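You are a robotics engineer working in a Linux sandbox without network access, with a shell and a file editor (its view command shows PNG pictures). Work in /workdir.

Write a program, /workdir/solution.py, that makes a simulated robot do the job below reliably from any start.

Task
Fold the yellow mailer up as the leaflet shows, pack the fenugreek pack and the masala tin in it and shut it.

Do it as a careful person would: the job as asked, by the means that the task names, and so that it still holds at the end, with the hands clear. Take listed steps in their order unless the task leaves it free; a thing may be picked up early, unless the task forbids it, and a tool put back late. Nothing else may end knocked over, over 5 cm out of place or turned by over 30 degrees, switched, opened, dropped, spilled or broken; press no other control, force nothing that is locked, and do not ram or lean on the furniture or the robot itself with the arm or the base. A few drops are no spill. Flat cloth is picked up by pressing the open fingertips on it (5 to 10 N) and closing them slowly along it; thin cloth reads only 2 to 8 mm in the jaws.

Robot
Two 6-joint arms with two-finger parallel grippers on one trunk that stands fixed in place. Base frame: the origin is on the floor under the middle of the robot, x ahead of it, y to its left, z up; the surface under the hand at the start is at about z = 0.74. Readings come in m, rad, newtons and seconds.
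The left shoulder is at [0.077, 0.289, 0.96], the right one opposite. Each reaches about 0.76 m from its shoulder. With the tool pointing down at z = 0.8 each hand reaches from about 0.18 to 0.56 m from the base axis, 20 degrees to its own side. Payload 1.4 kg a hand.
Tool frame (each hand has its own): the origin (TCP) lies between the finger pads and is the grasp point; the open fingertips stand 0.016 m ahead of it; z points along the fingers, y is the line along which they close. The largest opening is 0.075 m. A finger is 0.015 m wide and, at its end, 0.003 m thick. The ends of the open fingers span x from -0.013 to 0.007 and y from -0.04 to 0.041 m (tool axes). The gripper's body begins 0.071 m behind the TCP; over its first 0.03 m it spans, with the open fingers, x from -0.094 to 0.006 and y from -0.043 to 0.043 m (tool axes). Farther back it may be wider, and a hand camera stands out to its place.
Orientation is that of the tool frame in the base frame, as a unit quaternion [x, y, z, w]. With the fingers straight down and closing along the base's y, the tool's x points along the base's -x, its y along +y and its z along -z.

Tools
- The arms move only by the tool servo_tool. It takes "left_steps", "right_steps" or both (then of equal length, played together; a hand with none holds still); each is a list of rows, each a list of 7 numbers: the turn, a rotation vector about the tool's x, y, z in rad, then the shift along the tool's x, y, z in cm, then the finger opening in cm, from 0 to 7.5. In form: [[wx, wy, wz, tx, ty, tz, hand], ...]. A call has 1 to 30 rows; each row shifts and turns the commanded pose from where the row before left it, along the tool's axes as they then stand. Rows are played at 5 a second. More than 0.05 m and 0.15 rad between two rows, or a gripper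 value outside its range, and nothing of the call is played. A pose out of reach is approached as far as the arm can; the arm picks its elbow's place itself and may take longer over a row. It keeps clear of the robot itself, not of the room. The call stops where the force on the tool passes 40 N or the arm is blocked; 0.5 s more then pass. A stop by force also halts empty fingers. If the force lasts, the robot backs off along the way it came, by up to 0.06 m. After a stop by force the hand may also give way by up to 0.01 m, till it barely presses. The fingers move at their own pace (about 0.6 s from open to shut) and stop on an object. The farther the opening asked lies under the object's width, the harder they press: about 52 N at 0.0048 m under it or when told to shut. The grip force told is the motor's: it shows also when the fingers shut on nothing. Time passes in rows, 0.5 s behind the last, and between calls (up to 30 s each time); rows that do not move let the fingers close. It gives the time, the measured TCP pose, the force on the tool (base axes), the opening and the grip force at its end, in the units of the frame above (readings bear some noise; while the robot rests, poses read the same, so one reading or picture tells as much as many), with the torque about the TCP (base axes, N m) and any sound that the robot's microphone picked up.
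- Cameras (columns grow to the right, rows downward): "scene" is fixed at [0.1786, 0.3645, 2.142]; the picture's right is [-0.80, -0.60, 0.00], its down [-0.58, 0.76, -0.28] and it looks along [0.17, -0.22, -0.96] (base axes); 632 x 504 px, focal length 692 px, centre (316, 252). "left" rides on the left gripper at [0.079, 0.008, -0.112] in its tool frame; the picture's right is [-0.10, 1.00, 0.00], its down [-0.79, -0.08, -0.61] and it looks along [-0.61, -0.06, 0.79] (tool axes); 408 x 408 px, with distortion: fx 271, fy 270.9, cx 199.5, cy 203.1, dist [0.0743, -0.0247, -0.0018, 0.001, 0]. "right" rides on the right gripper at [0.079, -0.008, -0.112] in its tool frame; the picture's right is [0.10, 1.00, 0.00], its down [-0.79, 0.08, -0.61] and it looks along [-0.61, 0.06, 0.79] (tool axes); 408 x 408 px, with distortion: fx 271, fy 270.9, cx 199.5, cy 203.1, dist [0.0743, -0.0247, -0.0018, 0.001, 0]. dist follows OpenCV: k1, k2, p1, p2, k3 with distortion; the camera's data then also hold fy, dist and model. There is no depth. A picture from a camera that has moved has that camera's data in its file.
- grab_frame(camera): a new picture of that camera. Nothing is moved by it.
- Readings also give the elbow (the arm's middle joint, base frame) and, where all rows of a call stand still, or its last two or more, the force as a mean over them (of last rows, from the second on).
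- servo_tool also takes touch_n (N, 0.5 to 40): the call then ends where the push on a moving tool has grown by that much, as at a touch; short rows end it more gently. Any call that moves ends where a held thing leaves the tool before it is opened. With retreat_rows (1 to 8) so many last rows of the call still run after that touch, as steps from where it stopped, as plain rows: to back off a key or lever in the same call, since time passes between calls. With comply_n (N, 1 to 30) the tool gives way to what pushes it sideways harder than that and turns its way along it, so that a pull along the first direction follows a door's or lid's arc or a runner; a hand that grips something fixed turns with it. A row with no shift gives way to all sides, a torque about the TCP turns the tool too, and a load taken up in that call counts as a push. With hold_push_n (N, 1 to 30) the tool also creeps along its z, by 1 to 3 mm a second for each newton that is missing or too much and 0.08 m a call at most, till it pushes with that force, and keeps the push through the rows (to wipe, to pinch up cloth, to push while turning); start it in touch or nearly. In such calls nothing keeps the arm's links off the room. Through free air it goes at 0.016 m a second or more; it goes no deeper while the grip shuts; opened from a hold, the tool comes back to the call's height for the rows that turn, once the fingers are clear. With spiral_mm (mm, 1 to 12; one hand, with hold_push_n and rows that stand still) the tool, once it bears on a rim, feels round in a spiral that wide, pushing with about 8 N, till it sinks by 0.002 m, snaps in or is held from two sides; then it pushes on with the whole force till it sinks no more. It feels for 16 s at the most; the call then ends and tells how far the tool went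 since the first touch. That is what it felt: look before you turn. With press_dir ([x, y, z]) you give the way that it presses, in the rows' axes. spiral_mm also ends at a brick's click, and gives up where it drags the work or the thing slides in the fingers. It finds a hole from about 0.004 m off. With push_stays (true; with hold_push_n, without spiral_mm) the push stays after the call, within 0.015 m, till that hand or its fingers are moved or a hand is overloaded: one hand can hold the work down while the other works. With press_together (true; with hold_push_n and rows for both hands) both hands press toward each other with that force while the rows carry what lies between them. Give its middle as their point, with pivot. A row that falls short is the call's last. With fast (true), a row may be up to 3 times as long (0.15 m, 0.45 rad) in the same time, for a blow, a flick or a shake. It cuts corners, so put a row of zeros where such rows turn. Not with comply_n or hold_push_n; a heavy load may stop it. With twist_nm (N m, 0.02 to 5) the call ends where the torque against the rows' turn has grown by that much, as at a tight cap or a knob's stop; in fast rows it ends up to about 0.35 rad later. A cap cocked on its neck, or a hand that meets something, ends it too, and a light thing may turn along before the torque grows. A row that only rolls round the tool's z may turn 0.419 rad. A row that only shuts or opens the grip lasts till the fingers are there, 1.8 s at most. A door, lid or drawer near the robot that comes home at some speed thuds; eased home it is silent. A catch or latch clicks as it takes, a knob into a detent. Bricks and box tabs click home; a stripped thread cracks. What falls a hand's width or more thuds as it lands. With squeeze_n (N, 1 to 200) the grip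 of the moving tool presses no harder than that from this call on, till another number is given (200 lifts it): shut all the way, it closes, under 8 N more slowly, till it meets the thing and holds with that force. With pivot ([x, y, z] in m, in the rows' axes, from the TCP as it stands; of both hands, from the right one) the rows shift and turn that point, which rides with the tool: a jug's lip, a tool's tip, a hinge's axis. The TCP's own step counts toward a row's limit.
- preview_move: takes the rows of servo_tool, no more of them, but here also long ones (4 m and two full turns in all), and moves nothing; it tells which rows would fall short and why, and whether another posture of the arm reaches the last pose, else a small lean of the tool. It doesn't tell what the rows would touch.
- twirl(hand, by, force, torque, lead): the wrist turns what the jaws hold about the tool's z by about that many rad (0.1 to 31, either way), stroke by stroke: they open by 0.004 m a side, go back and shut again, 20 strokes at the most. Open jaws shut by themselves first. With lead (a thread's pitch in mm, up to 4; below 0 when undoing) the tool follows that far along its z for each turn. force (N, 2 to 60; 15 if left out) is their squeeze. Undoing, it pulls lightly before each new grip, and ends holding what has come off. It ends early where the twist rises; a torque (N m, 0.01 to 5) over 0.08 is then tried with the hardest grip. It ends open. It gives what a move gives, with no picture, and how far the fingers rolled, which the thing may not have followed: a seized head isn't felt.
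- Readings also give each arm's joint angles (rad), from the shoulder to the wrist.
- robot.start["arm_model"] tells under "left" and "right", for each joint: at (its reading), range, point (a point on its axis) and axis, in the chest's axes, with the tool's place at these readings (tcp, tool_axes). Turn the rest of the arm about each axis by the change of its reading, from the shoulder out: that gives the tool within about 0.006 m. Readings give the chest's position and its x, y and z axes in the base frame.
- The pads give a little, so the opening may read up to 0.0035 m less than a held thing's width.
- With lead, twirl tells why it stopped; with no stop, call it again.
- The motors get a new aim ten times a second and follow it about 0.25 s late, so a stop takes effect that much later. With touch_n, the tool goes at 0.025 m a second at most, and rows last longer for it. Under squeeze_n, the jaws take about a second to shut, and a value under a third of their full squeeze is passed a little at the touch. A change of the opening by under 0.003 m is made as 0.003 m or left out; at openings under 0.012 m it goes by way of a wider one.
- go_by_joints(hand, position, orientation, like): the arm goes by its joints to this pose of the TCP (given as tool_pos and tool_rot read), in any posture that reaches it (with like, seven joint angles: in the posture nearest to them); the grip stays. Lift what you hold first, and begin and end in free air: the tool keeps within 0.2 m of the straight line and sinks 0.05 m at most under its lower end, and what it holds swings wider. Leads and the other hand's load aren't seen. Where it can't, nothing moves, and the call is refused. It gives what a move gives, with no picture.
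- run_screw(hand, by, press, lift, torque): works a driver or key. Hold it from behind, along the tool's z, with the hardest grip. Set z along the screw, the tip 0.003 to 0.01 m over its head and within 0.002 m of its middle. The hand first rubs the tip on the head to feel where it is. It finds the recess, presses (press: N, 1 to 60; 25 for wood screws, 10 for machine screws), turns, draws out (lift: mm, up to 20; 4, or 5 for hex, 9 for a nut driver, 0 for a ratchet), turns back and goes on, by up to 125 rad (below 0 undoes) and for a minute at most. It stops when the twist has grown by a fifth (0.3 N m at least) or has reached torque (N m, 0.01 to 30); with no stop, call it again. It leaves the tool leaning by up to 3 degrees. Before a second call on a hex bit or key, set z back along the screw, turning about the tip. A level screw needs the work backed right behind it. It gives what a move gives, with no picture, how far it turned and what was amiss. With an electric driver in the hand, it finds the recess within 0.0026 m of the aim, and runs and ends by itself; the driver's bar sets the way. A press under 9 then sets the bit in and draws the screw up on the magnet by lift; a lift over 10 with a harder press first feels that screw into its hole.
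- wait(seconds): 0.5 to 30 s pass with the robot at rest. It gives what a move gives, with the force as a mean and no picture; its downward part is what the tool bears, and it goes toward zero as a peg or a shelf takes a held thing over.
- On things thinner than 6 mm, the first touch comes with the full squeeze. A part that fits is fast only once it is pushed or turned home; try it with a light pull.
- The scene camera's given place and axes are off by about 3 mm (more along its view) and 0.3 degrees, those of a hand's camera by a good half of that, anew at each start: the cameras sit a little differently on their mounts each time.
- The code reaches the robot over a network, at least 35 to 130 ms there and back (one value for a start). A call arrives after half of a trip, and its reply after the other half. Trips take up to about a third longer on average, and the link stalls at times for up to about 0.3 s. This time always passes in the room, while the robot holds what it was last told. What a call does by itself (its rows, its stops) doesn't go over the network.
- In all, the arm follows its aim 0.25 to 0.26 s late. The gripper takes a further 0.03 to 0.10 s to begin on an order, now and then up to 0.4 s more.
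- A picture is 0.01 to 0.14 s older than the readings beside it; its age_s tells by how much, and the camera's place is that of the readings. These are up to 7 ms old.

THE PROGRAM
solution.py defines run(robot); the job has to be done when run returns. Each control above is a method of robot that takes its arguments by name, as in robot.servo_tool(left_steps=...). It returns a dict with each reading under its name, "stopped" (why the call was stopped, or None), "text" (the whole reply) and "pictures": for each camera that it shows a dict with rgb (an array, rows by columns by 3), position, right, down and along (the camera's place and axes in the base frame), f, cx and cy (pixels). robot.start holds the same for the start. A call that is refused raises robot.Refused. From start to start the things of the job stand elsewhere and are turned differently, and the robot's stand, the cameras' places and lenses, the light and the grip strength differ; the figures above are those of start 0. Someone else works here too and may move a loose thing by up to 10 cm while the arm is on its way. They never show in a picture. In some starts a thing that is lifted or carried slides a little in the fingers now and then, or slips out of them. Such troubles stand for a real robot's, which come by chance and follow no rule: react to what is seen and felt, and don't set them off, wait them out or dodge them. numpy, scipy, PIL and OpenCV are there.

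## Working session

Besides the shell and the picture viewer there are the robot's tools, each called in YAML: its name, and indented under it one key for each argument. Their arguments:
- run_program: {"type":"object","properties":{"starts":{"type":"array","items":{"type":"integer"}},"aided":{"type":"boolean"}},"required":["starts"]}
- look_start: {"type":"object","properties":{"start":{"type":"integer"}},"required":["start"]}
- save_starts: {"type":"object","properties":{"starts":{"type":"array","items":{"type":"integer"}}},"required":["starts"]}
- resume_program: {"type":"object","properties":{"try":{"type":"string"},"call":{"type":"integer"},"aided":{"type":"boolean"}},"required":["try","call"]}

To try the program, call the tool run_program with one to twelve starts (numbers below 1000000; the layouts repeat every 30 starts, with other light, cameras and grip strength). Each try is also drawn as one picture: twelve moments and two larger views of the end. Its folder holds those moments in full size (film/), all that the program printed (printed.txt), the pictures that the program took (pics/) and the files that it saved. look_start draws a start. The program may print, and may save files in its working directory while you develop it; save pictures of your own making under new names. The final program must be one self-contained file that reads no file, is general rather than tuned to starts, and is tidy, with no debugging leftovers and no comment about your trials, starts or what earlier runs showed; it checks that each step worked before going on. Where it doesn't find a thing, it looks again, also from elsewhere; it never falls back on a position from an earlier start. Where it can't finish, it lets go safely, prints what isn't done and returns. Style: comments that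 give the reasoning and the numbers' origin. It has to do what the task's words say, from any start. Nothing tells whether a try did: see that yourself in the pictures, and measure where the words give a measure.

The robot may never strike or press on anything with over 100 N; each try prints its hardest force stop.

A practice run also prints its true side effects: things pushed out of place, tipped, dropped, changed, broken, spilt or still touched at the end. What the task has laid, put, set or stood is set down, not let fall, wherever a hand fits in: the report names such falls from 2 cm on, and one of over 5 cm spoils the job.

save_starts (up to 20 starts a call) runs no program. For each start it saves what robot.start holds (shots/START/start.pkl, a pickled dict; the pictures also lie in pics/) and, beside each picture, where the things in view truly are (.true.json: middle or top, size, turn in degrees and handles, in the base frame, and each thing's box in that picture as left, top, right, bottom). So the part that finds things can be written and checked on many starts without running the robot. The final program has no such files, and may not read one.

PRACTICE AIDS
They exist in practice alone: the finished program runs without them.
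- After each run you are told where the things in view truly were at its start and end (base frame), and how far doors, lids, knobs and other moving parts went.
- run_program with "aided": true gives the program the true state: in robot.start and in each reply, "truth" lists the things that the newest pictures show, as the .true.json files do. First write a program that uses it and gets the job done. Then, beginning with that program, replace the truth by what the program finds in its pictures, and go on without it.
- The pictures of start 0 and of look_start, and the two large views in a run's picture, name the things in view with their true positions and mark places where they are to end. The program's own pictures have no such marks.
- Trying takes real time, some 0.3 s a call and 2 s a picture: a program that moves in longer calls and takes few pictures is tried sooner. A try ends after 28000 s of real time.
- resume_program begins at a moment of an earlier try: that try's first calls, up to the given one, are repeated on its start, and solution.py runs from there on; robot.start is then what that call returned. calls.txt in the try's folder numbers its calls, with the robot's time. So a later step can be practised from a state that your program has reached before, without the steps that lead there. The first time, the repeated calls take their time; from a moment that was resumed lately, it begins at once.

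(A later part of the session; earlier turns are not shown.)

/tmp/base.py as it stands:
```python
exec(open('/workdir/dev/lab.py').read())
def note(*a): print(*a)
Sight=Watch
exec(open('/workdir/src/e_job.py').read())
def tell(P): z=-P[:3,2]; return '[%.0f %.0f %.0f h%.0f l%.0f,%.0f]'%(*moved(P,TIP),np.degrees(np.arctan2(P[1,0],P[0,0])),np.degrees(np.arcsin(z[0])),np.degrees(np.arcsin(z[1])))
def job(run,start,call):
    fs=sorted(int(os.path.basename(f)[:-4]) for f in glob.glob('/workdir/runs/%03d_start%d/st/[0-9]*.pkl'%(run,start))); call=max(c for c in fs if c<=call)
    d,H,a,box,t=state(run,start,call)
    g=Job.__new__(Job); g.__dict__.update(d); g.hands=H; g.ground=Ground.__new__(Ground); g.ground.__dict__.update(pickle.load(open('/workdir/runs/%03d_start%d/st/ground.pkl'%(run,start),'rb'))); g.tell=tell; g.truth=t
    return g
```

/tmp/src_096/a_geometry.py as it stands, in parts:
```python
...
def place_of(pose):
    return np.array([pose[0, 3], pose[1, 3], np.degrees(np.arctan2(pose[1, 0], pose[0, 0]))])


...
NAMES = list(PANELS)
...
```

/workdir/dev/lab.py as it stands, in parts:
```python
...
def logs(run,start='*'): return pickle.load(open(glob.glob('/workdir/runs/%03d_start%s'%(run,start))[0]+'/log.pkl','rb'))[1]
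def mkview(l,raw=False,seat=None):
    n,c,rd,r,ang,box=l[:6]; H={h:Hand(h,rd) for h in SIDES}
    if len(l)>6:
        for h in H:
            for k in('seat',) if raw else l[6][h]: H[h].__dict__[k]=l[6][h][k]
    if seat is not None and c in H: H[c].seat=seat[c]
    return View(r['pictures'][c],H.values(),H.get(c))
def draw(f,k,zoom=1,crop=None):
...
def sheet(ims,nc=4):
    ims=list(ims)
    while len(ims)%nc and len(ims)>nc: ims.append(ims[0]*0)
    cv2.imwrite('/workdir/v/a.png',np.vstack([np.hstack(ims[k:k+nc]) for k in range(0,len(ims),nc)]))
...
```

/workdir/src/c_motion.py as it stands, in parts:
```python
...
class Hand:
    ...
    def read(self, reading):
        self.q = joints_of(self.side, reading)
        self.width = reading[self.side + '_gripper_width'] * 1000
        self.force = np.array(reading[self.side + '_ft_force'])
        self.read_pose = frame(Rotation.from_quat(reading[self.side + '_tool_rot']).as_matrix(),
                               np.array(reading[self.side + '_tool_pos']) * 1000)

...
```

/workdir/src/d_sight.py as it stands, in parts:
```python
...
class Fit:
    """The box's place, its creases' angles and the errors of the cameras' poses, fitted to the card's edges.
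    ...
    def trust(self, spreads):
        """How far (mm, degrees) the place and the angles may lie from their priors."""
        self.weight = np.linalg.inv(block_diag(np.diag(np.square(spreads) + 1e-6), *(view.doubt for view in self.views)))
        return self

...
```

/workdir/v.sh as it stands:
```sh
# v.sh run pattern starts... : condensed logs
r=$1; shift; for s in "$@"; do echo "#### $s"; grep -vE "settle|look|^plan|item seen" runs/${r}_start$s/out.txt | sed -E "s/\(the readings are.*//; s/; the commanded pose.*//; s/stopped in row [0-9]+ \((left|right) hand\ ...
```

View /workdir/v/a.png

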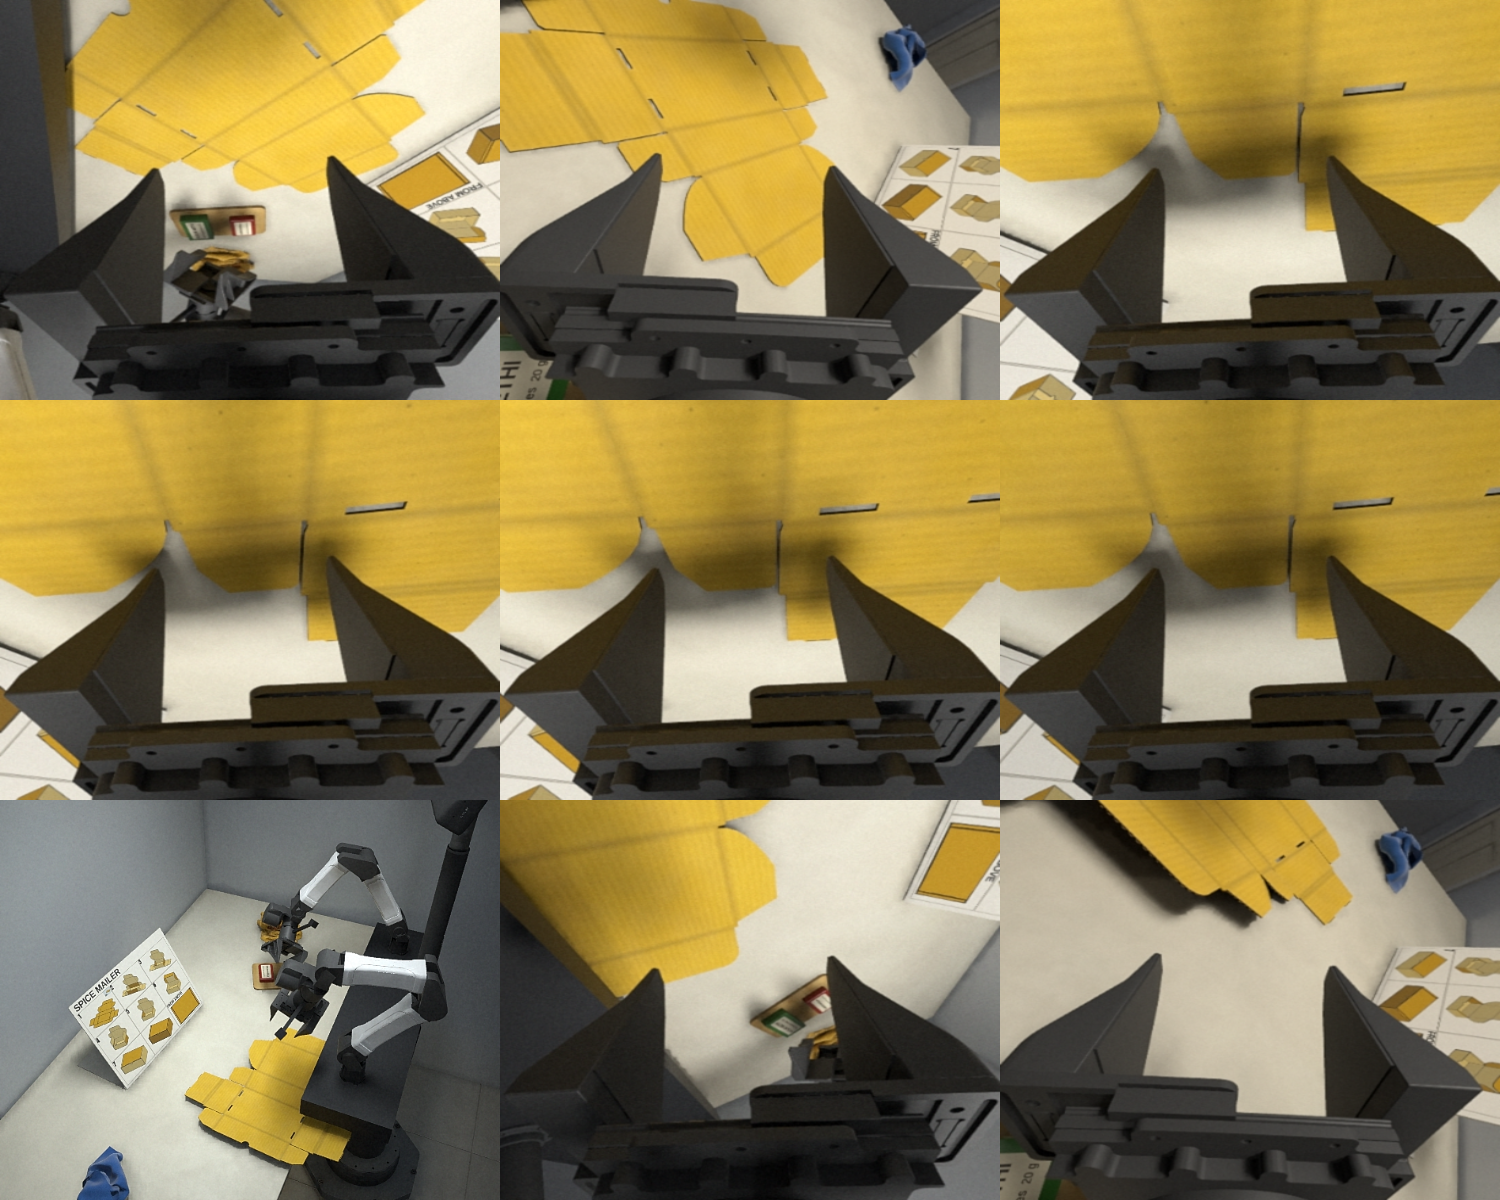

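```bash
cd /workdir; cat src/d_sight.py
```

```text
# ---------------------------------------------------------------- pictures
def project(picture, local):
    """Pixels of points given in the camera's axes."""
    x, y = np.moveaxis(local[..., :2] / np.maximum(local[..., 2:], 1e-3), -1, 0)
    if picture.get('dist') is not None:
        k1, k2, p1, p2, k3 = picture['dist']
        r2 = np.minimum(x * x + y * y, 1.6)
        gain = 1 + k1 * r2 + k2 * r2 ** 2 + k3 * r2 ** 3
        x, y = x * gain + 2 * p1 * x * y + p2 * (r2 + 2 * x * x), y * gain + p1 * (r2 + 2 * y * y) + 2 * p2 * x * y
    return np.stack([picture['f'] * x + picture['cx'], picture.get('fy', picture['f']) * y + picture['cy']], -1)


def sample(image, pixels):
    pixels = np.asarray(pixels, np.float32).reshape(-1, pixels.shape[-2], 2)
    return cv2.remap(image, pixels, None, cv2.INTER_LINEAR)


def disc(radius):
    return cv2.getStructuringElement(cv2.MORPH_ELLIPSE, (2 * radius + 1,) * 2)


def camera_pose(picture):
    axes = Rotation.from_matrix(np.array([picture[key] for key in ('right', 'down', 'along')]).T).as_matrix()
    return frame(axes, np.array(picture['position']) * 1000)


def hand_parts(opening):
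    """Convex pieces of the hand, each as its corners."""
    sections = finger_points(opening).reshape(2, len(FINGER), 4, 3)
    return [finger[i:i + 2].reshape(-1, 3) for finger in sections for i in range(len(FINGER) - 1)] \
        + list(CORNERS.reshape(len(BLOCKS), 8, 3))


class View:
    """A picture with its camera's pose; seen is 1 where neither arm is in the way."""

    def __init__(self, picture, hands, rider=None):
        self.picture, self.pose, self.rider = picture, camera_pose(picture), rider
        if rider:
            self.pose = rider.pose() @ shift(rider.seat) @ inverse(rider.read_pose) @ self.pose
        self.colour = cv2.GaussianBlur(picture['rgb'].astype(np.float32), (0, 0), 0.6)
        red, green, blue = np.moveaxis(self.colour, -1, 0)
        self.yellow = np.clip((np.minimum(red, green * 1.25) - blue) / (np.maximum(red, green) * 0.6 + 90), 0, 1)
        hidden = np.zeros(red.shape, np.uint8)
        for hand in hands:
            parts = [moved(hand.pose(), part) for part in [hand.load] + hand_parts(hand.width)]
            if hand is rider:
                parts = parts[:-len(BLOCKS) + 1]
                hidden[300:] = 1
            else:
                joints = hand.placed(hand.q)[1]
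                ball = unit(lattice(-np.ones(3), np.ones(3), 0.7)) * 55
                parts += [np.vstack([a + ball, b + ball]) for a, b in zip(joints, joints[1:])]
            for part in parts:
                local = moved(inverse(self.pose), part)
                local = local[local[:, 2] > 15]
                if len(local):
                    cv2.fillConvexPoly(hidden, cv2.convexHull(project(picture, local).round().astype(np.int32)), 1)
        self.seen = 1 - cv2.dilate(hidden, disc(7 if rider else 4)).astype(np.float32)
        self.card = ((self.yellow - 0.33) * 8).clip(-1, 1) * self.seen
        self.layers = np.dstack([self.yellow, np.log(red + green + 30), self.seen])
        self.pivot = (rider.pose() if rider else self.pose)[:3, 3]
        self.doubt = rider.spread() if rider else np.eye(6) / 1e6

    def pixels(self, points):
        return project(self.picture, moved(inverse(self.pose), points))


def fingertip(view, near):
    """Pixel of the dark point that juts up into a light patch of the picture, or None."""
    (x, y), zoom = near.round().astype(int), 4
    patch = cv2.resize(view.picture['rgb'][y - 16:y + 24, x - 16:x + 16, :2].mean(-1).astype(np.float32), None,
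                       fx=zoom, fy=zoom, interpolation=cv2.INTER_CUBIC)
    dark, light = np.percentile(patch, 3), np.median(patch[:20])
    mask = cv2.morphologyEx((patch < (dark + light) / 2).astype(np.uint8), cv2.MORPH_OPEN, np.ones((7, 7), np.uint8))
    labels = cv2.connectedComponents(mask)[1]
    rows, columns = np.nonzero(labels == np.bincount(labels[-1], minlength=2)[1:].argmax() + 1)
    if light - dark < 50 or not len(rows) or rows.min() < 2:
        return None
    return np.array([x - 16.5 + (columns[rows < rows.min() + 4 * zoom].mean() + 0.5) / zoom, y - 16.5 + rows.min() / zoom])


def seat_of(view):
    """How far a hand's camera sits from its given place (tool axes), by where it sees the open fingertips; or None."""
    hand = view.rider
    mount = inverse(hand.read_pose) @ camera_pose(view.picture)
    tips = np.array([(6.5, s * (hand.width / 2 + 1.5), 15.3) for s in (-1, 1)])

    def pixels(seat):
        return project(view.picture, moved(inverse(mount), tips - seat))

    found = [fingertip(view, near) for near in pixels(np.zeros(3))]
    if any(one is None for one in found):
        return None
    fit = least_squares(lambda seat: (pixels(seat) - found).ravel(), np.zeros(3))
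    return fit.x if abs(fit.fun).max() < 1.2 and abs(fit.x).max() < 7 else None


# ---------------------------------------------------------------- the table
CELL, FIRST_CELL = 4, np.array([100, -700])
CELLS = np.stack(np.meshgrid(np.arange(100, 900, CELL), np.arange(-700, 800, CELL), indexing='ij'), -1)


def from_above(view, image, height=0):
    return sample(image, view.pixels(flat(CELLS) + (TABLE + height) * Z))


def cell_of(points):
    index = np.round((points[..., :2] - FIRST_CELL) / CELL).astype(int)
    return tuple(np.moveaxis(np.clip(index, 0, np.array(CELLS.shape[:2]) - 1), -1, 0))


def footprint(outlines, place, shape=CELLS.shape[:2], first=FIRST_CELL):
    mask = np.zeros(shape, np.uint8)
    for outline in outlines:
        corners = (moved(lying(*place), flat(outline))[:, 1::-1] - first[::-1]) / CELL
        cv2.fillConvexPoly(mask, np.round(corners * 16).astype(np.int32), 1, shift=4)
    return mask


def best_match(image, outlines, holes, yaws):
    """(score, place) of the shape that is most like 1 in an image from above, with -1 in its holes and around it."""
    half, best = int(np.linalg.norm(np.vstack(outlines), axis=1).max() / CELL) + 5, (-1, None)
    image = np.pad(image, half)
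    for yaw in yaws:
        whole, hole = (footprint(shapes, (0, 0, yaw), (2 * half + 1,) * 2, np.full(2, -half * CELL)).astype(np.float32)
                       for shapes in (outlines, holes))
        inner = whole - hole
        around = cv2.dilate(whole, disc(3)) - inner
        pattern = (inner / inner.sum() - around / around.sum()) / 2
        _, score, _, (j, i) = cv2.minMaxLoc(cv2.matchTemplate(image, pattern, cv2.TM_CCORR))
        best = max(best, (score, (*CELLS[i, j], yaw)))
    return best[0], np.array(best[1], float)


def find_blank(view):
    return best_match(from_above(view, view.card), list(OUTLINE.values()), [], range(-180, 180, 4))


def rectangle(length, width):
    return np.array([(-1, -1), (1, -1), (1, 1), (-1, 1)]) * (length, width) / 2


PACK, TIN = 'fenugreek pack', 'masala tin'
# Length, width and height; the white label's length and width; weights of log red, green and blue that pick out the colour.
ITEMS = {PACK: ((110, 54, 18), (92, 37), [(-1, 1, 0), (0, 2, -2)]), TIN: ((85, 52, 18), (68, 34), [(1, -2, 1), (1, 0, -1)])}
BOARD = 9
SURE = 0.25


def hue(view, name):
    """1 where a picture has an item's colour, -1 where it has not."""
    shade = np.log(view.colour + 10)
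    light = (view.colour.min(-1) > 70) & (view.yellow < 0.2)
    grey = np.median(shade[light], axis=0) if light.any() else 0
    return (((shade - grey) @ np.float32(ITEMS[name][2]).T).min(-1) * 6 - 1).clip(-1, 1)


def find_item(view, name, foot=BOARD):
    size, label, _ = ITEMS[name]
    image = from_above(view, hue(view, name) * view.seen, foot + size[2])
    return best_match(image, [rectangle(*size[:2])], [rectangle(*label)], range(-90, 90, 6))


class Ground:
    """Where the table ends in front, where it is free, and how high the things on it may stand."""

    def __init__(self, view, box, items):
        blank = cv2.dilate(footprint(OUTLINE.values(), place_of(box)), disc(3))
        known = from_above(view, view.seen) > 0.99
        colour = cv2.GaussianBlur(np.log(from_above(view, view.colour) + 10), (0, 0), 1)
        tint = colour - np.median(colour[known & (cv2.dilate(blank, disc(6)) > blank)], axis=0)
        # The bare table changes only slowly in brightness, under soft shadows, and hardly at all in tint.
        busy = (np.hypot(*np.gradient(colour.mean(-1))) > 0.04) | (np.ptp(tint, axis=-1) > 0.25)
        plain = cv2.morphologyEx((known & ~busy) | blank, cv2.MORPH_OPEN, disc(3))
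        labels = cv2.connectedComponents(plain, connectivity=4)[1]
        free = labels == labels[cell_of(box[:3, 3])]
        bright = free & (tint.mean(-1) > -0.4)
        first = bright.argmax(0)
        columns = np.flatnonzero(bright.any(0) & known[np.maximum(first - 5, 0), range(len(first))])
        self.edge = min(np.percentile(np.r_[CELLS[first[columns], 0, 0], box[0, 3]], 30) - 8, box[0, 3] - 90)
        front = CELLS[..., 0] < self.edge + 25
        margin = cv2.distanceTransform((free | front).astype(np.uint8), cv2.DIST_L2, 3) * CELL
        things = cv2.morphologyEx((known & busy & ~free & ~front).astype(np.uint8), cv2.MORPH_CLOSE, disc(5))
        # The board with what lies on it stands 27 mm high, cloths and the leaflet's lower part up to 120 mm.
        far = np.min([np.linalg.norm(CELLS - place[:2], axis=-1) for place in items] + [np.full(free.shape, 999)], 0)
        labels = cv2.connectedComponents(cv2.dilate(things, disc(3)))[1]
        low = far < np.where(np.isin(labels, labels[far < 20]), 200, 135)
        self.roof = np.where(margin > 3, -99, np.where(low, 42, 999))
        self.height = cv2.dilate(cv2.morphologyEx(things, cv2.MORPH_OPEN, disc(3)) * np.where(low, 28, 120).astype(np.uint8), disc(2))

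    def above(self, points):
        """How far points lie above the things on the table."""
        height = self.height[cell_of(points)]
        return np.where(height > 0, points[..., 2] - TABLE - height, 99)

    def bears(self, box, angles):
        """Whether the box can lie there: its floor on the table and all of it clear of other things."""
        points = moved(box, cloud(angles)[::3])
        corners = moved(box, flat(OUTLINE['floor']))
        return (corners[..., 0].min(-1) > self.edge - 10) & (points[..., 2] - TABLE > self.roof[cell_of(points)]).all(-1)


# ---------------------------------------------------------------- fitting the box to pictures
SLOTS = [anticlockwise([(s * 94, t * 18), (s * 100, t * 18), (s * 100, t * 45), (s * 94, t * 45)])[::-1]
         for s in (1, -1) for t in (1, -1)]


def lineage(name):
    return [name] + lineage(PANELS[name][0]) if name else []


def edge_table():
    """Points on the panels' outlines, their outward normals, their panels and the panel joined there (-1: cut edge)."""
    rows = []
    for name, outline in [*OUTLINE.items(), *(('floor', slot) for slot in SLOTS)]:
        for point, normal in zip(*rim(outline, 5)):
            u, v = abs(point[0]), point[1]
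            # The thumb notch and the locking tabs are not in the outlines.
            if (u < 12 and v < -120) or (u > 234 and 16 < abs(v) < 47):
                continue
            joined = [INDEX[to] for to in NAMES if to != name and outside(to, point + normal) < 0]
            rows.append((point, normal, INDEX[name], (joined + [-1])[0] if outline is OUTLINE[name] else -1))
    return [np.array(column) for column in zip(*rows)]


EDGE_POINT, EDGE_NORMAL, EDGE_PANEL, EDGE_JOINED = edge_table()
RIDES_ON = np.array([[to in lineage(name) for to in NAMES] for name in NAMES])
CREASE_POINT, _, CREASE_AXIS = map(np.array, zip(*[crease(name) for name in NAMES]))


PANEL_CORNERS = np.array([flat(OUTLINE[name][np.minimum(range(8), len(OUTLINE[name]) - 1)]) for name in NAMES])


def first_hit(panels, eye, rays):
    """For each ray, the panel that it meets first (-1: none) and how far away."""
    far = np.full((len(NAMES) + 1, len(rays)), 1e6, np.float32)
    for i, name in enumerate(NAMES):
        start, way = moved(inverse(panels[i]), eye), rays @ panels[i, :3, :3]
        run = (HALF * np.sign(start[2]) - start[2]) / (way[:, 2] + 1e-9)
        far[i + 1] = np.where((run > 0) & (outside(name, start + way * run[:, None]) < 0), run, 2e6)
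    return far.argmin(0) - 1, far.min(0)


class Fit:
    """The box's place, its creases' angles and the errors of the cameras' poses, fitted to the card's edges.
    x holds them in this order, the errors as a turn (degrees) about each view's pivot and a shift (mm)."""

    def __init__(self, views, place, angles):
        self.views = views
        self.prior = np.r_[place, [angles.get(name, 0) for name in NAMES], np.zeros(6 * len(views))]
        self.x = self.prior.copy()

    def error(self, k):
        return slice(3 + len(NAMES) + 6 * k, 9 + len(NAMES) + 6 * k)

    def angles(self):
        return dict(zip(NAMES, self.x[3:].tolist()))

    def panels(self):
        return lying(*self.x[:3]) @ folded(self.angles())

    def camera(self, k):
        view, error = self.views[k], self.x[self.error(k)]
        return shift(view.pivot + error[3:]) @ frame(from_rotvec(np.radians(error[:3]))) @ shift(-view.pivot) @ view.pose

    def edges(self, k, panels):
        """The edges that a view should show: their panels, their points on the face turned to the camera, the way
        out across them, and whether more card lies beyond."""
        view, camera = self.views[k], self.camera(k)
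        eye, normals = camera[:3, 3], panels[:, :3, 2]
        face = np.sign(((eye - panels[:, :3, 3]) * normals).sum(1))
        spots = EDGE_POINT + np.outer(face[EDGE_PANEL], HALF * Z)
        rays = unit(carried(panels, EDGE_PANEL, spots) - eye)
        local = rays @ camera[:3, :3]
        some = np.flatnonzero((local[:, 2] > 0.55) & (abs((rays * normals[EDGE_PANEL]).sum(1)) > 0.05)
                              & (sample(view.seen, project(view.picture, local)[None])[0] > 0.9))
        rays, own, joined = rays[some], EDGE_PANEL[some], EDGE_JOINED[some]
        outward = (panels[own, :3, :3] @ EDGE_NORMAL[some, :, None])[..., 0]
        across = unit(np.cross(np.cross(normals[own], outward), rays))
        across *= np.sign((across * outward).sum(1, keepdims=True))
        steps = np.array([-0.6, 1.2, 3])[:, None, None] / view.picture['f']
        inner, near, beyond = first_hit(panels, eye, (rays + across * steps).reshape(-1, 3))[0].reshape(3, -1)
        # Between panels that lie nearly parallel there is no step in the shading.
        alike = (beyond >= 0) & (abs((normals[own] * normals[beyond]).sum(1)) > cos(22))
        good = (inner == own) & ((near == beyond) | (near < 0)) & ~alike & ~((joined == beyond) & (joined > own))
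        return own[good], spots[some][good], across[good], beyond[good] >= 0

    def measure(self, k, panels, edges, reach):
        """Where the picture has these edges (pixels outward), how clear they are there (0 to 1), and how many pixels
        a millimetre in each direction makes."""
        view, back, (own, spots, across, inside) = self.views[k], inverse(self.camera(k)), edges
        points = carried(panels, own, spots)
        pixels, *nudged = project(view.picture, moved(back, points + np.vstack([np.zeros(3), np.eye(3)])[:, None]))
        rates = np.stack([one - pixels for one in nudged], 1)
        normal = unit((rates * across[..., None]).sum(1))
        steps = np.arange(-reach - 1.5, reach + 1.6, 0.5)
        yellow, shade, seen = np.moveaxis(sample(view.layers, pixels[:, None] + normal[:, None] * steps[:, None]), -1, 0)
        step = np.where(inside[:, None], abs(shade[:, :-4] - shade[:, 4:]) / 0.12 * (np.maximum(yellow[:, :-4], yellow[:, 4:]) > 0.3),
                        (yellow[:, :-4] - yellow[:, 4:]) / 0.2 * (yellow[:, 4:] < 0.45))
        step *= (seen[:, :-4] > 0.9) & (seen[:, 4:] > 0.9)
        before, here, after, steps = step[:, :-2], step[:, 1:-1], step[:, 2:], steps[3:-3]
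        peaks = np.where((here >= before) & (here >= after), np.minimum(here, 1.5 + 0.1 * here), 0)
        rows, best = np.arange(len(own)), (peaks * np.exp(-0.5 * (steps / reach) ** 2)).argmax(1)
        a, b, c = before[rows, best], here[rows, best], after[rows, best]
        found = steps[best] + 0.5 * np.clip(0.5 * (a - c) / np.minimum(a - 2 * b + c, -1e-6), -1, 1)
        return found, np.clip(peaks[rows, best] * 1.6 - 0.6, 0, 1), (rates * normal[:, None]).sum(-1), points

    def slopes(self, k, panels, own, rate, points):
        """How many pixels outward each edge point moves for each entry of x."""
        slopes, moment = np.zeros((len(own), len(self.x))), np.cross(points, rate)
        hinges, axes = carried(panels, np.arange(len(NAMES)), CREASE_POINT), (panels[:, :3, :3] @ CREASE_AXIS[..., None])[..., 0]
        slopes[:, :2] = rate[:, :2]
        slopes[:, 2] = np.radians(np.cross(points - lying(*self.x[:3])[:3, 3], rate)[:, 2])
        slopes[:, 3:3 + len(NAMES)] = np.radians(moment @ axes.T - rate @ np.cross(axes, hinges).T) * RIDES_ON[own]
        slopes[:, self.error(k)] = -np.c_[np.radians(np.cross(points - self.views[k].pivot, rate)), rate]
        return slopes

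    def silhouette(self, k, panels):
        view = self.views[k]
        mask = np.zeros(view.card.shape, np.uint8)
        for corners in project(view.picture, moved(inverse(self.camera(k)) @ panels, PANEL_CORNERS)):
            cv2.fillConvexPoly(mask, np.round(corners.clip(-2000, 2000) * 16).astype(np.int32), 1, shift=4)
        return mask

    def slide(self, far, turns):
        """Move the box to where its silhouette covers the most card in the first view; the nearer place wins a tie."""
        view, shape, best = self.views[0], folded(self.angles()), (-np.inf, None)
        middle, *nudged = view.pixels(lying(*self.x[:3])[:3, 3] + np.array([0 * X, X, Y]) + 30 * Z)
        rates = np.array(nudged) - middle
        pad = int(far * np.linalg.norm(rates, axis=1).max())
        card = np.pad(view.card, pad)
        ways = (np.stack(np.meshgrid(*[np.arange(-pad, pad + 1)] * 2), -1)) @ np.linalg.inv(rates)
        for by in turns:
            mask = self.silhouette(0, lying(*self.x[:3] + by * Z) @ shape)
            x, y, w, h = cv2.boundingRect(mask)
            if w and h:
                scores = cv2.matchTemplate(card[y:y + h + 2 * pad, x:x + w + 2 * pad], np.float32(mask[y:y + h, x:x + w]), cv2.TM_CCORR)
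                scores -= 2 * np.linalg.norm(ways, axis=-1) + 4 * abs(by)
                best = max(best, (scores.max(), (*ways.reshape(-1, 2)[scores.argmax()], by)))
        if best[1]:
            self.x[:3] = self.prior[:3] = self.x[:3] + best[1]

    def support(self, k, panels):
        """Edge points that a view shows where they should be, less those that it does not."""
        edges = self.edges(k, panels)
        if not len(edges[0]):
            return 0
        found, clear = self.measure(k, panels, edges, 3)[:2]
        return (2 * clear * np.exp(-0.5 * (found / 2) ** 2) - 0.8).sum()

    def scan(self, options, closely):
        """Take the best of some changes to the creases: by the card that the silhouettes cover, 20 pixels counting as
        much as an edge point, and if closely, among the likely ones by their edges too."""
        states = [self.angles()] + [{**self.angles(), **option} for option in options]
        shapes = [lying(*self.x[:3]) @ folded(state) for state in states]
        scores = np.array([sum(cv2.sumElems(view.card * self.silhouette(k, panels))[0] for k, view in enumerate(self.views))
                           for panels in shapes]) / 20
        scores[0] += 1
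        likely = [i for i in np.argsort(-scores)[:16] if scores[i] > scores.max() - 40]
        if closely:
            scores[likely] += [sum(self.support(k, shapes[i]) for k in range(len(self.views))) for i in likely]
        creases = slice(3, 3 + len(NAMES))
        self.x[creases] = self.prior[creases] = list(states[max(likely, key=lambda i: scores[i])].values())

    def quality(self, k=None):
        """The share of the edge points that the pictures, or one of them, show where the fit has them."""
        met = self.met if k is None else self.met[self.view_of == k]
        return met.sum() / (len(met) + 10)

    def found_error(self, k):
        """The error of a view's pose, and its covariance."""
        return self.x[self.error(k)], np.linalg.inv(self.sureness)[self.error(k), self.error(k)]

    def trust(self, spreads):
        """How far (mm, degrees) the place and the angles may lie from their priors."""
        self.weight = np.linalg.inv(block_diag(np.diag(np.square(spreads) + 1e-6), *(view.doubt for view in self.views)))
        return self

    def refine(self, reaches):
        """Draw the model's edges onto the pictures', searching less far each time."""
        for turn_, reach in enumerate(reaches):
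            panels = self.panels()
            if turn_ % 2 == 0:
                shown = [self.edges(k, panels) for k in range(len(self.views))]
            rows = []
            for k, edges in enumerate(shown):
                if len(edges[0]):
                    found, clear, rate, points = self.measure(k, panels, edges, reach)
                    # The card's outline is known to about half a millimetre, a picture's edge to a third of a pixel.
                    noise = np.hypot(max(0.35, reach / 6), np.linalg.norm(rate, axis=1) * 0.5) * np.where(edges[3], 1.5, 1)
                    rows.append((self.slopes(k, panels, edges[0], rate, points), found, clear, noise, np.full(len(found), k), edges[0]))
            if not rows:
                raise Trouble('the box is out of sight')
            slopes, found, clear, noise, self.view_of, self.panel_of = map(np.concatenate, zip(*rows))
            change = np.zeros(len(self.x))
            for slack in (4, 2, 1.5, 1.5):
                # Neighbouring points share their errors, so that some six of them count as one.
                trust = clear / (1 + ((found - slopes @ change) / noise / slack) ** 2) / noise ** 2 / 6
                self.sureness = slopes.T @ (slopes * trust[:, None]) + self.weight
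                change = np.linalg.solve(self.sureness, slopes.T @ (trust * found) + self.weight @ (self.prior - self.x))
            self.x = self.x + change
            self.miss = found - slopes @ change
            self.met = clear * (abs(self.miss) < 1 + 1.5 * noise)
        return self
```

```bash
cd /workdir; for s in 54 74; do echo "### $s"; sed -n '/fenugreek pack not packed 0/,$p' runs/103_start$s/out.txt | grep -vE "settle|item seen" | sed -E "s/\(the readings are.*//; s/; the commanded pose.*//" | cut -c1-150 | head -48; done
```

```text
### 54
-- fenugreek pack not packed 0
plan 1.06 right room 6 [0 -8 45 h8 l24,3]
 holds 53.0
460 look r [ 0.9 -0.6 -0.6] q56 of 52
471 == t=995 [ 383.7  161.8 -102.9] q66   f
-- masala tin not packed 0
plan 1.48 right room 11 [0 -0 56 h3 l24,-5]
 holds 53.0
485 look r [0. 0. 0.] NOFIT
503 == t=1053 [ 382.5  162.5 -102.9] q69   f m
-- right wing not folded 0
plan 0.73 right room 13 [-86 -63 79 h178 l-30,-3] [137 89 125 h-118 l44,-10]
511 look r [0. 0. 0.] NOFIT
516 r 136 54 123 F -2 3 -1 w0 B(-1 -9 0) RLW=4 L=1
517 r 133 37 120 F 3 1 -1 w0 B(-1 -9 0) BW=91 RLW=15
518 r 120 28 124 F 5 -1 2 w0 B(-1 -9 0) tilt1 FW=90 RLW=30 L=6
519 r 104 31 128 F 7 -1 1 w0 B(-2 -9 0) tilt2 RLW=27 L=12
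520 r 86 33 135 F 7 0 0 w0 B(-2 -9 0) tilt2 RLW=17 L=17
521 r 84 39 134 F 13 -1 3 w0 B(-7 -6 3) tilt1 RLW=12 L=23
522 !! ['the left forearm leant on something, up to 5 N']
522 r 76 51 133 F 16 -2 6 w0 B(-22 -2 7) tilt1 L=24 TF=2
523 !! ['the left forearm leant on something, up to 5 N']
527 r 114 10 167 F -3 2 2 w0 B(-17 -8 3) L=11
533 == t=1114 [ 375.7  181.6 -100.6] q60   f m
-- right wing not folded 1
drag [ 375.7  181.6 -100.6] [400. 160. -95.]
TROUBLE the box has moved
543 == t=1155 [ 375.7  181.6 -100.6] NOFIT   f m
548 == t=1171 [ 378.2  180.3 -101.1] q64  !TF~9/1 f m
-- left wing not folded 0
plan 1.13 left room 14 [59 -64 76 h3 l45,-2] [-136 75 131 h44 l-40,-25]
550 look r [ 3.   4.5 -1.9] q45 of 121
558 l -132 60 125 F -3 3 -1 w0 tilt2 LLW=2
559 l -133 40 123 F -2 3 -1 w0 tilt3 LLW=12 L=16
560 l -126 17 114 F -2 4 0 w0 tilt4 LLW=34 L=18
561 l -118 9 112 F -5 4 -0 w0 tilt5 LLW=46
562 l -106 2 111 F -5 3 -2 w0 tilt5 LLW=69 L=16
563 l -85 0 115 F -5 1 -1 w0 tilt2 FW=89 LLW=102 L=10
564 l -69 7 119 F -3 2 -1 w0 tilt1 LLW=121 L=8
565 l -61 20 120 F -3 2 -2 w0 LLW=136 L=6
566 l -52 32 123 F -1 -4 2 w0 FW=87 LLW=153
570 l -126 -16 144 F 1 1 -2 w0 BW=89 LLW=88 L=8
571 r 59 -72 80 F -3 1 -0 w44 B(13 -3 2) FW=89 RWT=90 RIW=89
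576 == t=1234 [ 376.8  182.3 -101.5] NOFIT B(13 -3 2) !TF~9/1 f m
581 == t=1250 [374.2 167.9 -99.8] q61   f m
-- right wing not folded 2
plan -0.44 right room 10 [-55 -63 79 h-2 l-30,-3] [140 71 128 h-128 l40,-25]
585 l -32 -65 47 F 1 2 18 w3 B(-4 -2 2) tilt1 FW=91 LIW=88
### 74
-- fenugreek pack not packed 0
plan 1.19 left room 6 [0 11 50 h180 l-0,-12]
788 !! ['left hand out of reach, approached as far as the arm can: row 2 (row 2: the arm would meet the other arm; short by 0.007 m and 0.0 rad)']
TROUBLE the left arm was stopped: out of reach
796 == t=1582 [436.5 219.1 -48.4] q87  
-- fenugreek pack not packed 1
plan 1.19 left room 6 [0 11 50 h180 l-0,-12]
 holds 53.4
806 look l [-2.5 -1.9  1.4] q50 of 56
819 == t=1623 [436.5 219.  -48.4] q86   f
-- masala tin not packed 0
plan 1.30 left room 10 [0 5 59 h175 l-24,-11]
821 !! ['left hand out of reach, approached as far as the arm can: row 17 (row 17: the arm would meet the other arm; short by 0.043 m and 0.035 rad)',
TROUBLE the left arm was stopped: stopped in row 18 (right hand): the force on the tool passed its limit at 40 N 
822 l 222 -139 188 F -0 -0 -1 w75 B(62 -40 -49) tilt3 RLW=2 L=8
828 == t=1642 [450.2 143.9 -97. ] q67 tilt3  f
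-- masala tin not packed 1
TROUBLE no way to get at it
desync 31.63100048858548
839 == t=1666 [450.3 143.5 -96.9] q66 tilt3  f
-- masala tin not packed 2
drag [450.3 143.5 -96.9] [ 360.  200. -105.]
843 look r [8.4 2.4 1.7] q57 of 105
851 == t=1699 [ 353.9  198.6 -104.6] q71   f
plan 0.57 right room 2 [0 5 59 h5 l24,-11]
 holds 51.8
863 look r [0. 0. 0.] NOFIT
870 r -10 13 108 F -1 0 -0 w60 L=5
877 == t=1748 [ 353.5  201.7 -104.6] q70   f m
-- right wing not folded 0
drag [ 353.5  201.7 -104.6] [ 380.  200. -125.]
TROUBLE the box has moved
887 == t=1773 [ 353.1  199.2 -104.5] q70   f m
-- left wing not folded 0
plan 1.05 left room 13 [59 -63 76 h3 l45,-2] [-137 83 129 h44 l-40,-25]
889 look r [ 6.3  1.7 -1.6] q53 of 168
893 look l [-4.5  7.   0.3] q79 of 196
896 l -131 68 121 F -2 2 -2 w0 B(4 -1 2) LLW=3
897 l -129 45 120 F -3 2 -2 w0 B(12 -8 7) L=8
900 l -98 9 117 F -4 0 -2 w0 B(51 -11 18) FW=91
901 l -86 13 123 F -5 2 -1 w0 B(59 -5 14) tilt3 LLW=9
902 l -63 18 127 F -5 2 -2 w0 B(81 4 14) tilt5 LLW=7 L=11
903 l -52 26 127 F -4 2 -2 w0 B(96 7 14) tilt5 LLW=5
904 l -44 39 124 F -1 -1 2 w0 B(104 9 12) tilt5 LLW=1 L=8
914 == t=1822 [ 351.6  198.3 -103.6] NOFIT B(104 23 9) tilt3 !LLW~90/1 f m
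918 == t=1834 [351.7  87.8 -94.4] q57 B(-4 -2 -1) tilt3  f m
-- right wing not folded 1
plan 0.53 right room 12 [-90 -63 76 h177 l-45,-2] [137 76 129 h-44 l40,-25]
```

```bash
cd /workdir; grep -E "^(788|821) " runs/103_start74/out.txt | cut -c1-900; sed -n '786,790p;819,824p' runs/103_start74/calls.txt | cut -c1-200; grep -l "meet the other arm" runs/0[89]*/out.txt runs/1*/out.txt
cat > /tmp/a.py <<'E'
exec(open('/tmp/base.py').read())
def show(run,start,calls):
    L=logs(run,start); ims=[]
    for c in calls:
        l=[x for x in L if x[0]==c][0]; v=mkview(l)
        f=Fit([v],place_of(l[7]),l[8]); f.trust([3,3,1.2]+[2]*len(NAMES)); ims.append(draw(f,0))
    return ims
print([ (l[0],l[1]) for l in logs(103,54) if 480<l[0]<550])
print([ (l[0],l[1]) for l in logs(103,74) if 855<l[0]<895])
E
python3 /tmp/a.py
```

```text
788 !! ['left hand out of reach, approached as far as the arm can: row 2 (row 2: the arm would meet the other arm; short by 0.007 m and 0.0 rad)']
821 !! ['left hand out of reach, approached as far as the arm can: row 17 (row 17: the arm would meet the other arm; short by 0.043 m and 0.035 rad)', 'stopped in row 18 (right hand): the force on the tool passed its limit at 40 N (the readings are from after the stop); the commanded pose is now the measured one']
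786 1569.5 s servo_tool
787 1569.6 s grab_frame
788 1570.7 s servo_tool
789 1571.6 s go_by_joints
790 1573.7 s servo_tool
819 1623.2 s grab_frame
820 1624.0 s grab_frame
821 1628.4 s servo_tool
822 1630.4 s servo_tool
823 1632.5 s servo_tool
824 1638.2 s servo_tool
runs/090_start14/out.txt
runs/103_start55/out.txt
runs/103_start60/out.txt
runs/103_start74/out.txt
runs/103_start78/out.txt
[(484, 'right'), (485, 'scene'), (498, 'right'), (501, 'scene'), (502, 'left'), (503, 'right'), (506, 'left'), (510, 'right'), (511, 'scene'), (531, 'scene'), (532, 'left'), (533, 'right'), (536, 'left'), (537, 'scene'), (541, 'scene'), (542, 'left'), (543, 'right'), (546, 'scene'), (547, 'left'), (548, 'right')]
[(862, 'right'), (863, 'scene'), (872, 'right'), (875, 'scene'), (876, 'left'), (877, 'right'), (879, 'left'), (880, 'scene'), (885, 'scene'), (886, 'left'), (887, 'right'), (889, 'right'), (893, 'left')]
```

```bash
cd /workdir; cat > /tmp/a.py <<'E'
exec(open('/tmp/base.py').read())
def show(run,start,calls):
    L=logs(run,start); ims=[]
    for c in calls:
        l=[x for x in L if x[0]==c][0]; v=mkview(l)
        f=Fit([v],place_of(l[7]),l[8]); f.trust([3,3,1.2]+[2]*len(NAMES)); ims.append(draw(f,0))
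    return ims
sheet(show(103,54,[484,501,502,503,506,510,536,537])+show(103,74,[862,879,880,889]))
E
python3 /tmp/a.py; grep -h -B3 "meet the other arm" runs/103_start{55,60,78}/out.txt | cut -c1-250
```

```text
659 r 101 -14 23 F -2 2 14 w8 B(-0 -4 2) RWT=59
660 r 98 -13 23 F 10 -8 15 w10 RWT=62 RIW=118
661 r 97 -12 23 F 13 -8 16 w15 B(-4 1 2) RWT=68 RIW=112
662 !! ['right hand out of reach, approached as far as the arm can: row 3 (row 3: the arm would meet the other arm; short by 0.003 m and 0.017 rad)']
--
377 r 94 -27 57 F 2 -8 27 w17 RFE=90 RWT=24 RIW=114
378 r 95 -29 53 F 7 -9 28 w16 RFE=94 RWT=29
379 r 95 -28 55 F 5 -7 27 w17 RFE=96 RWT=33
380 !! ['right hand out of reach, approached as far as the arm can: row 3 (row 3: the arm would meet the other arm; short by 0.003 m and 0.017 rad)']
--
 item seen right
 item seen left [  11.5   -6.1 -178. ]
plan 1.49 left room 11 [0 -0 56 h177 l-24,-5]
719 !! ['left hand out of reach, approached as far as the arm can: row 25 (row 25: the arm would meet the other arm; short by 0.009 m and 0.017 rad)', 'stopped in row 26 (left hand): the arm was blocked (hand on the other arm); the commanded pose is 
```

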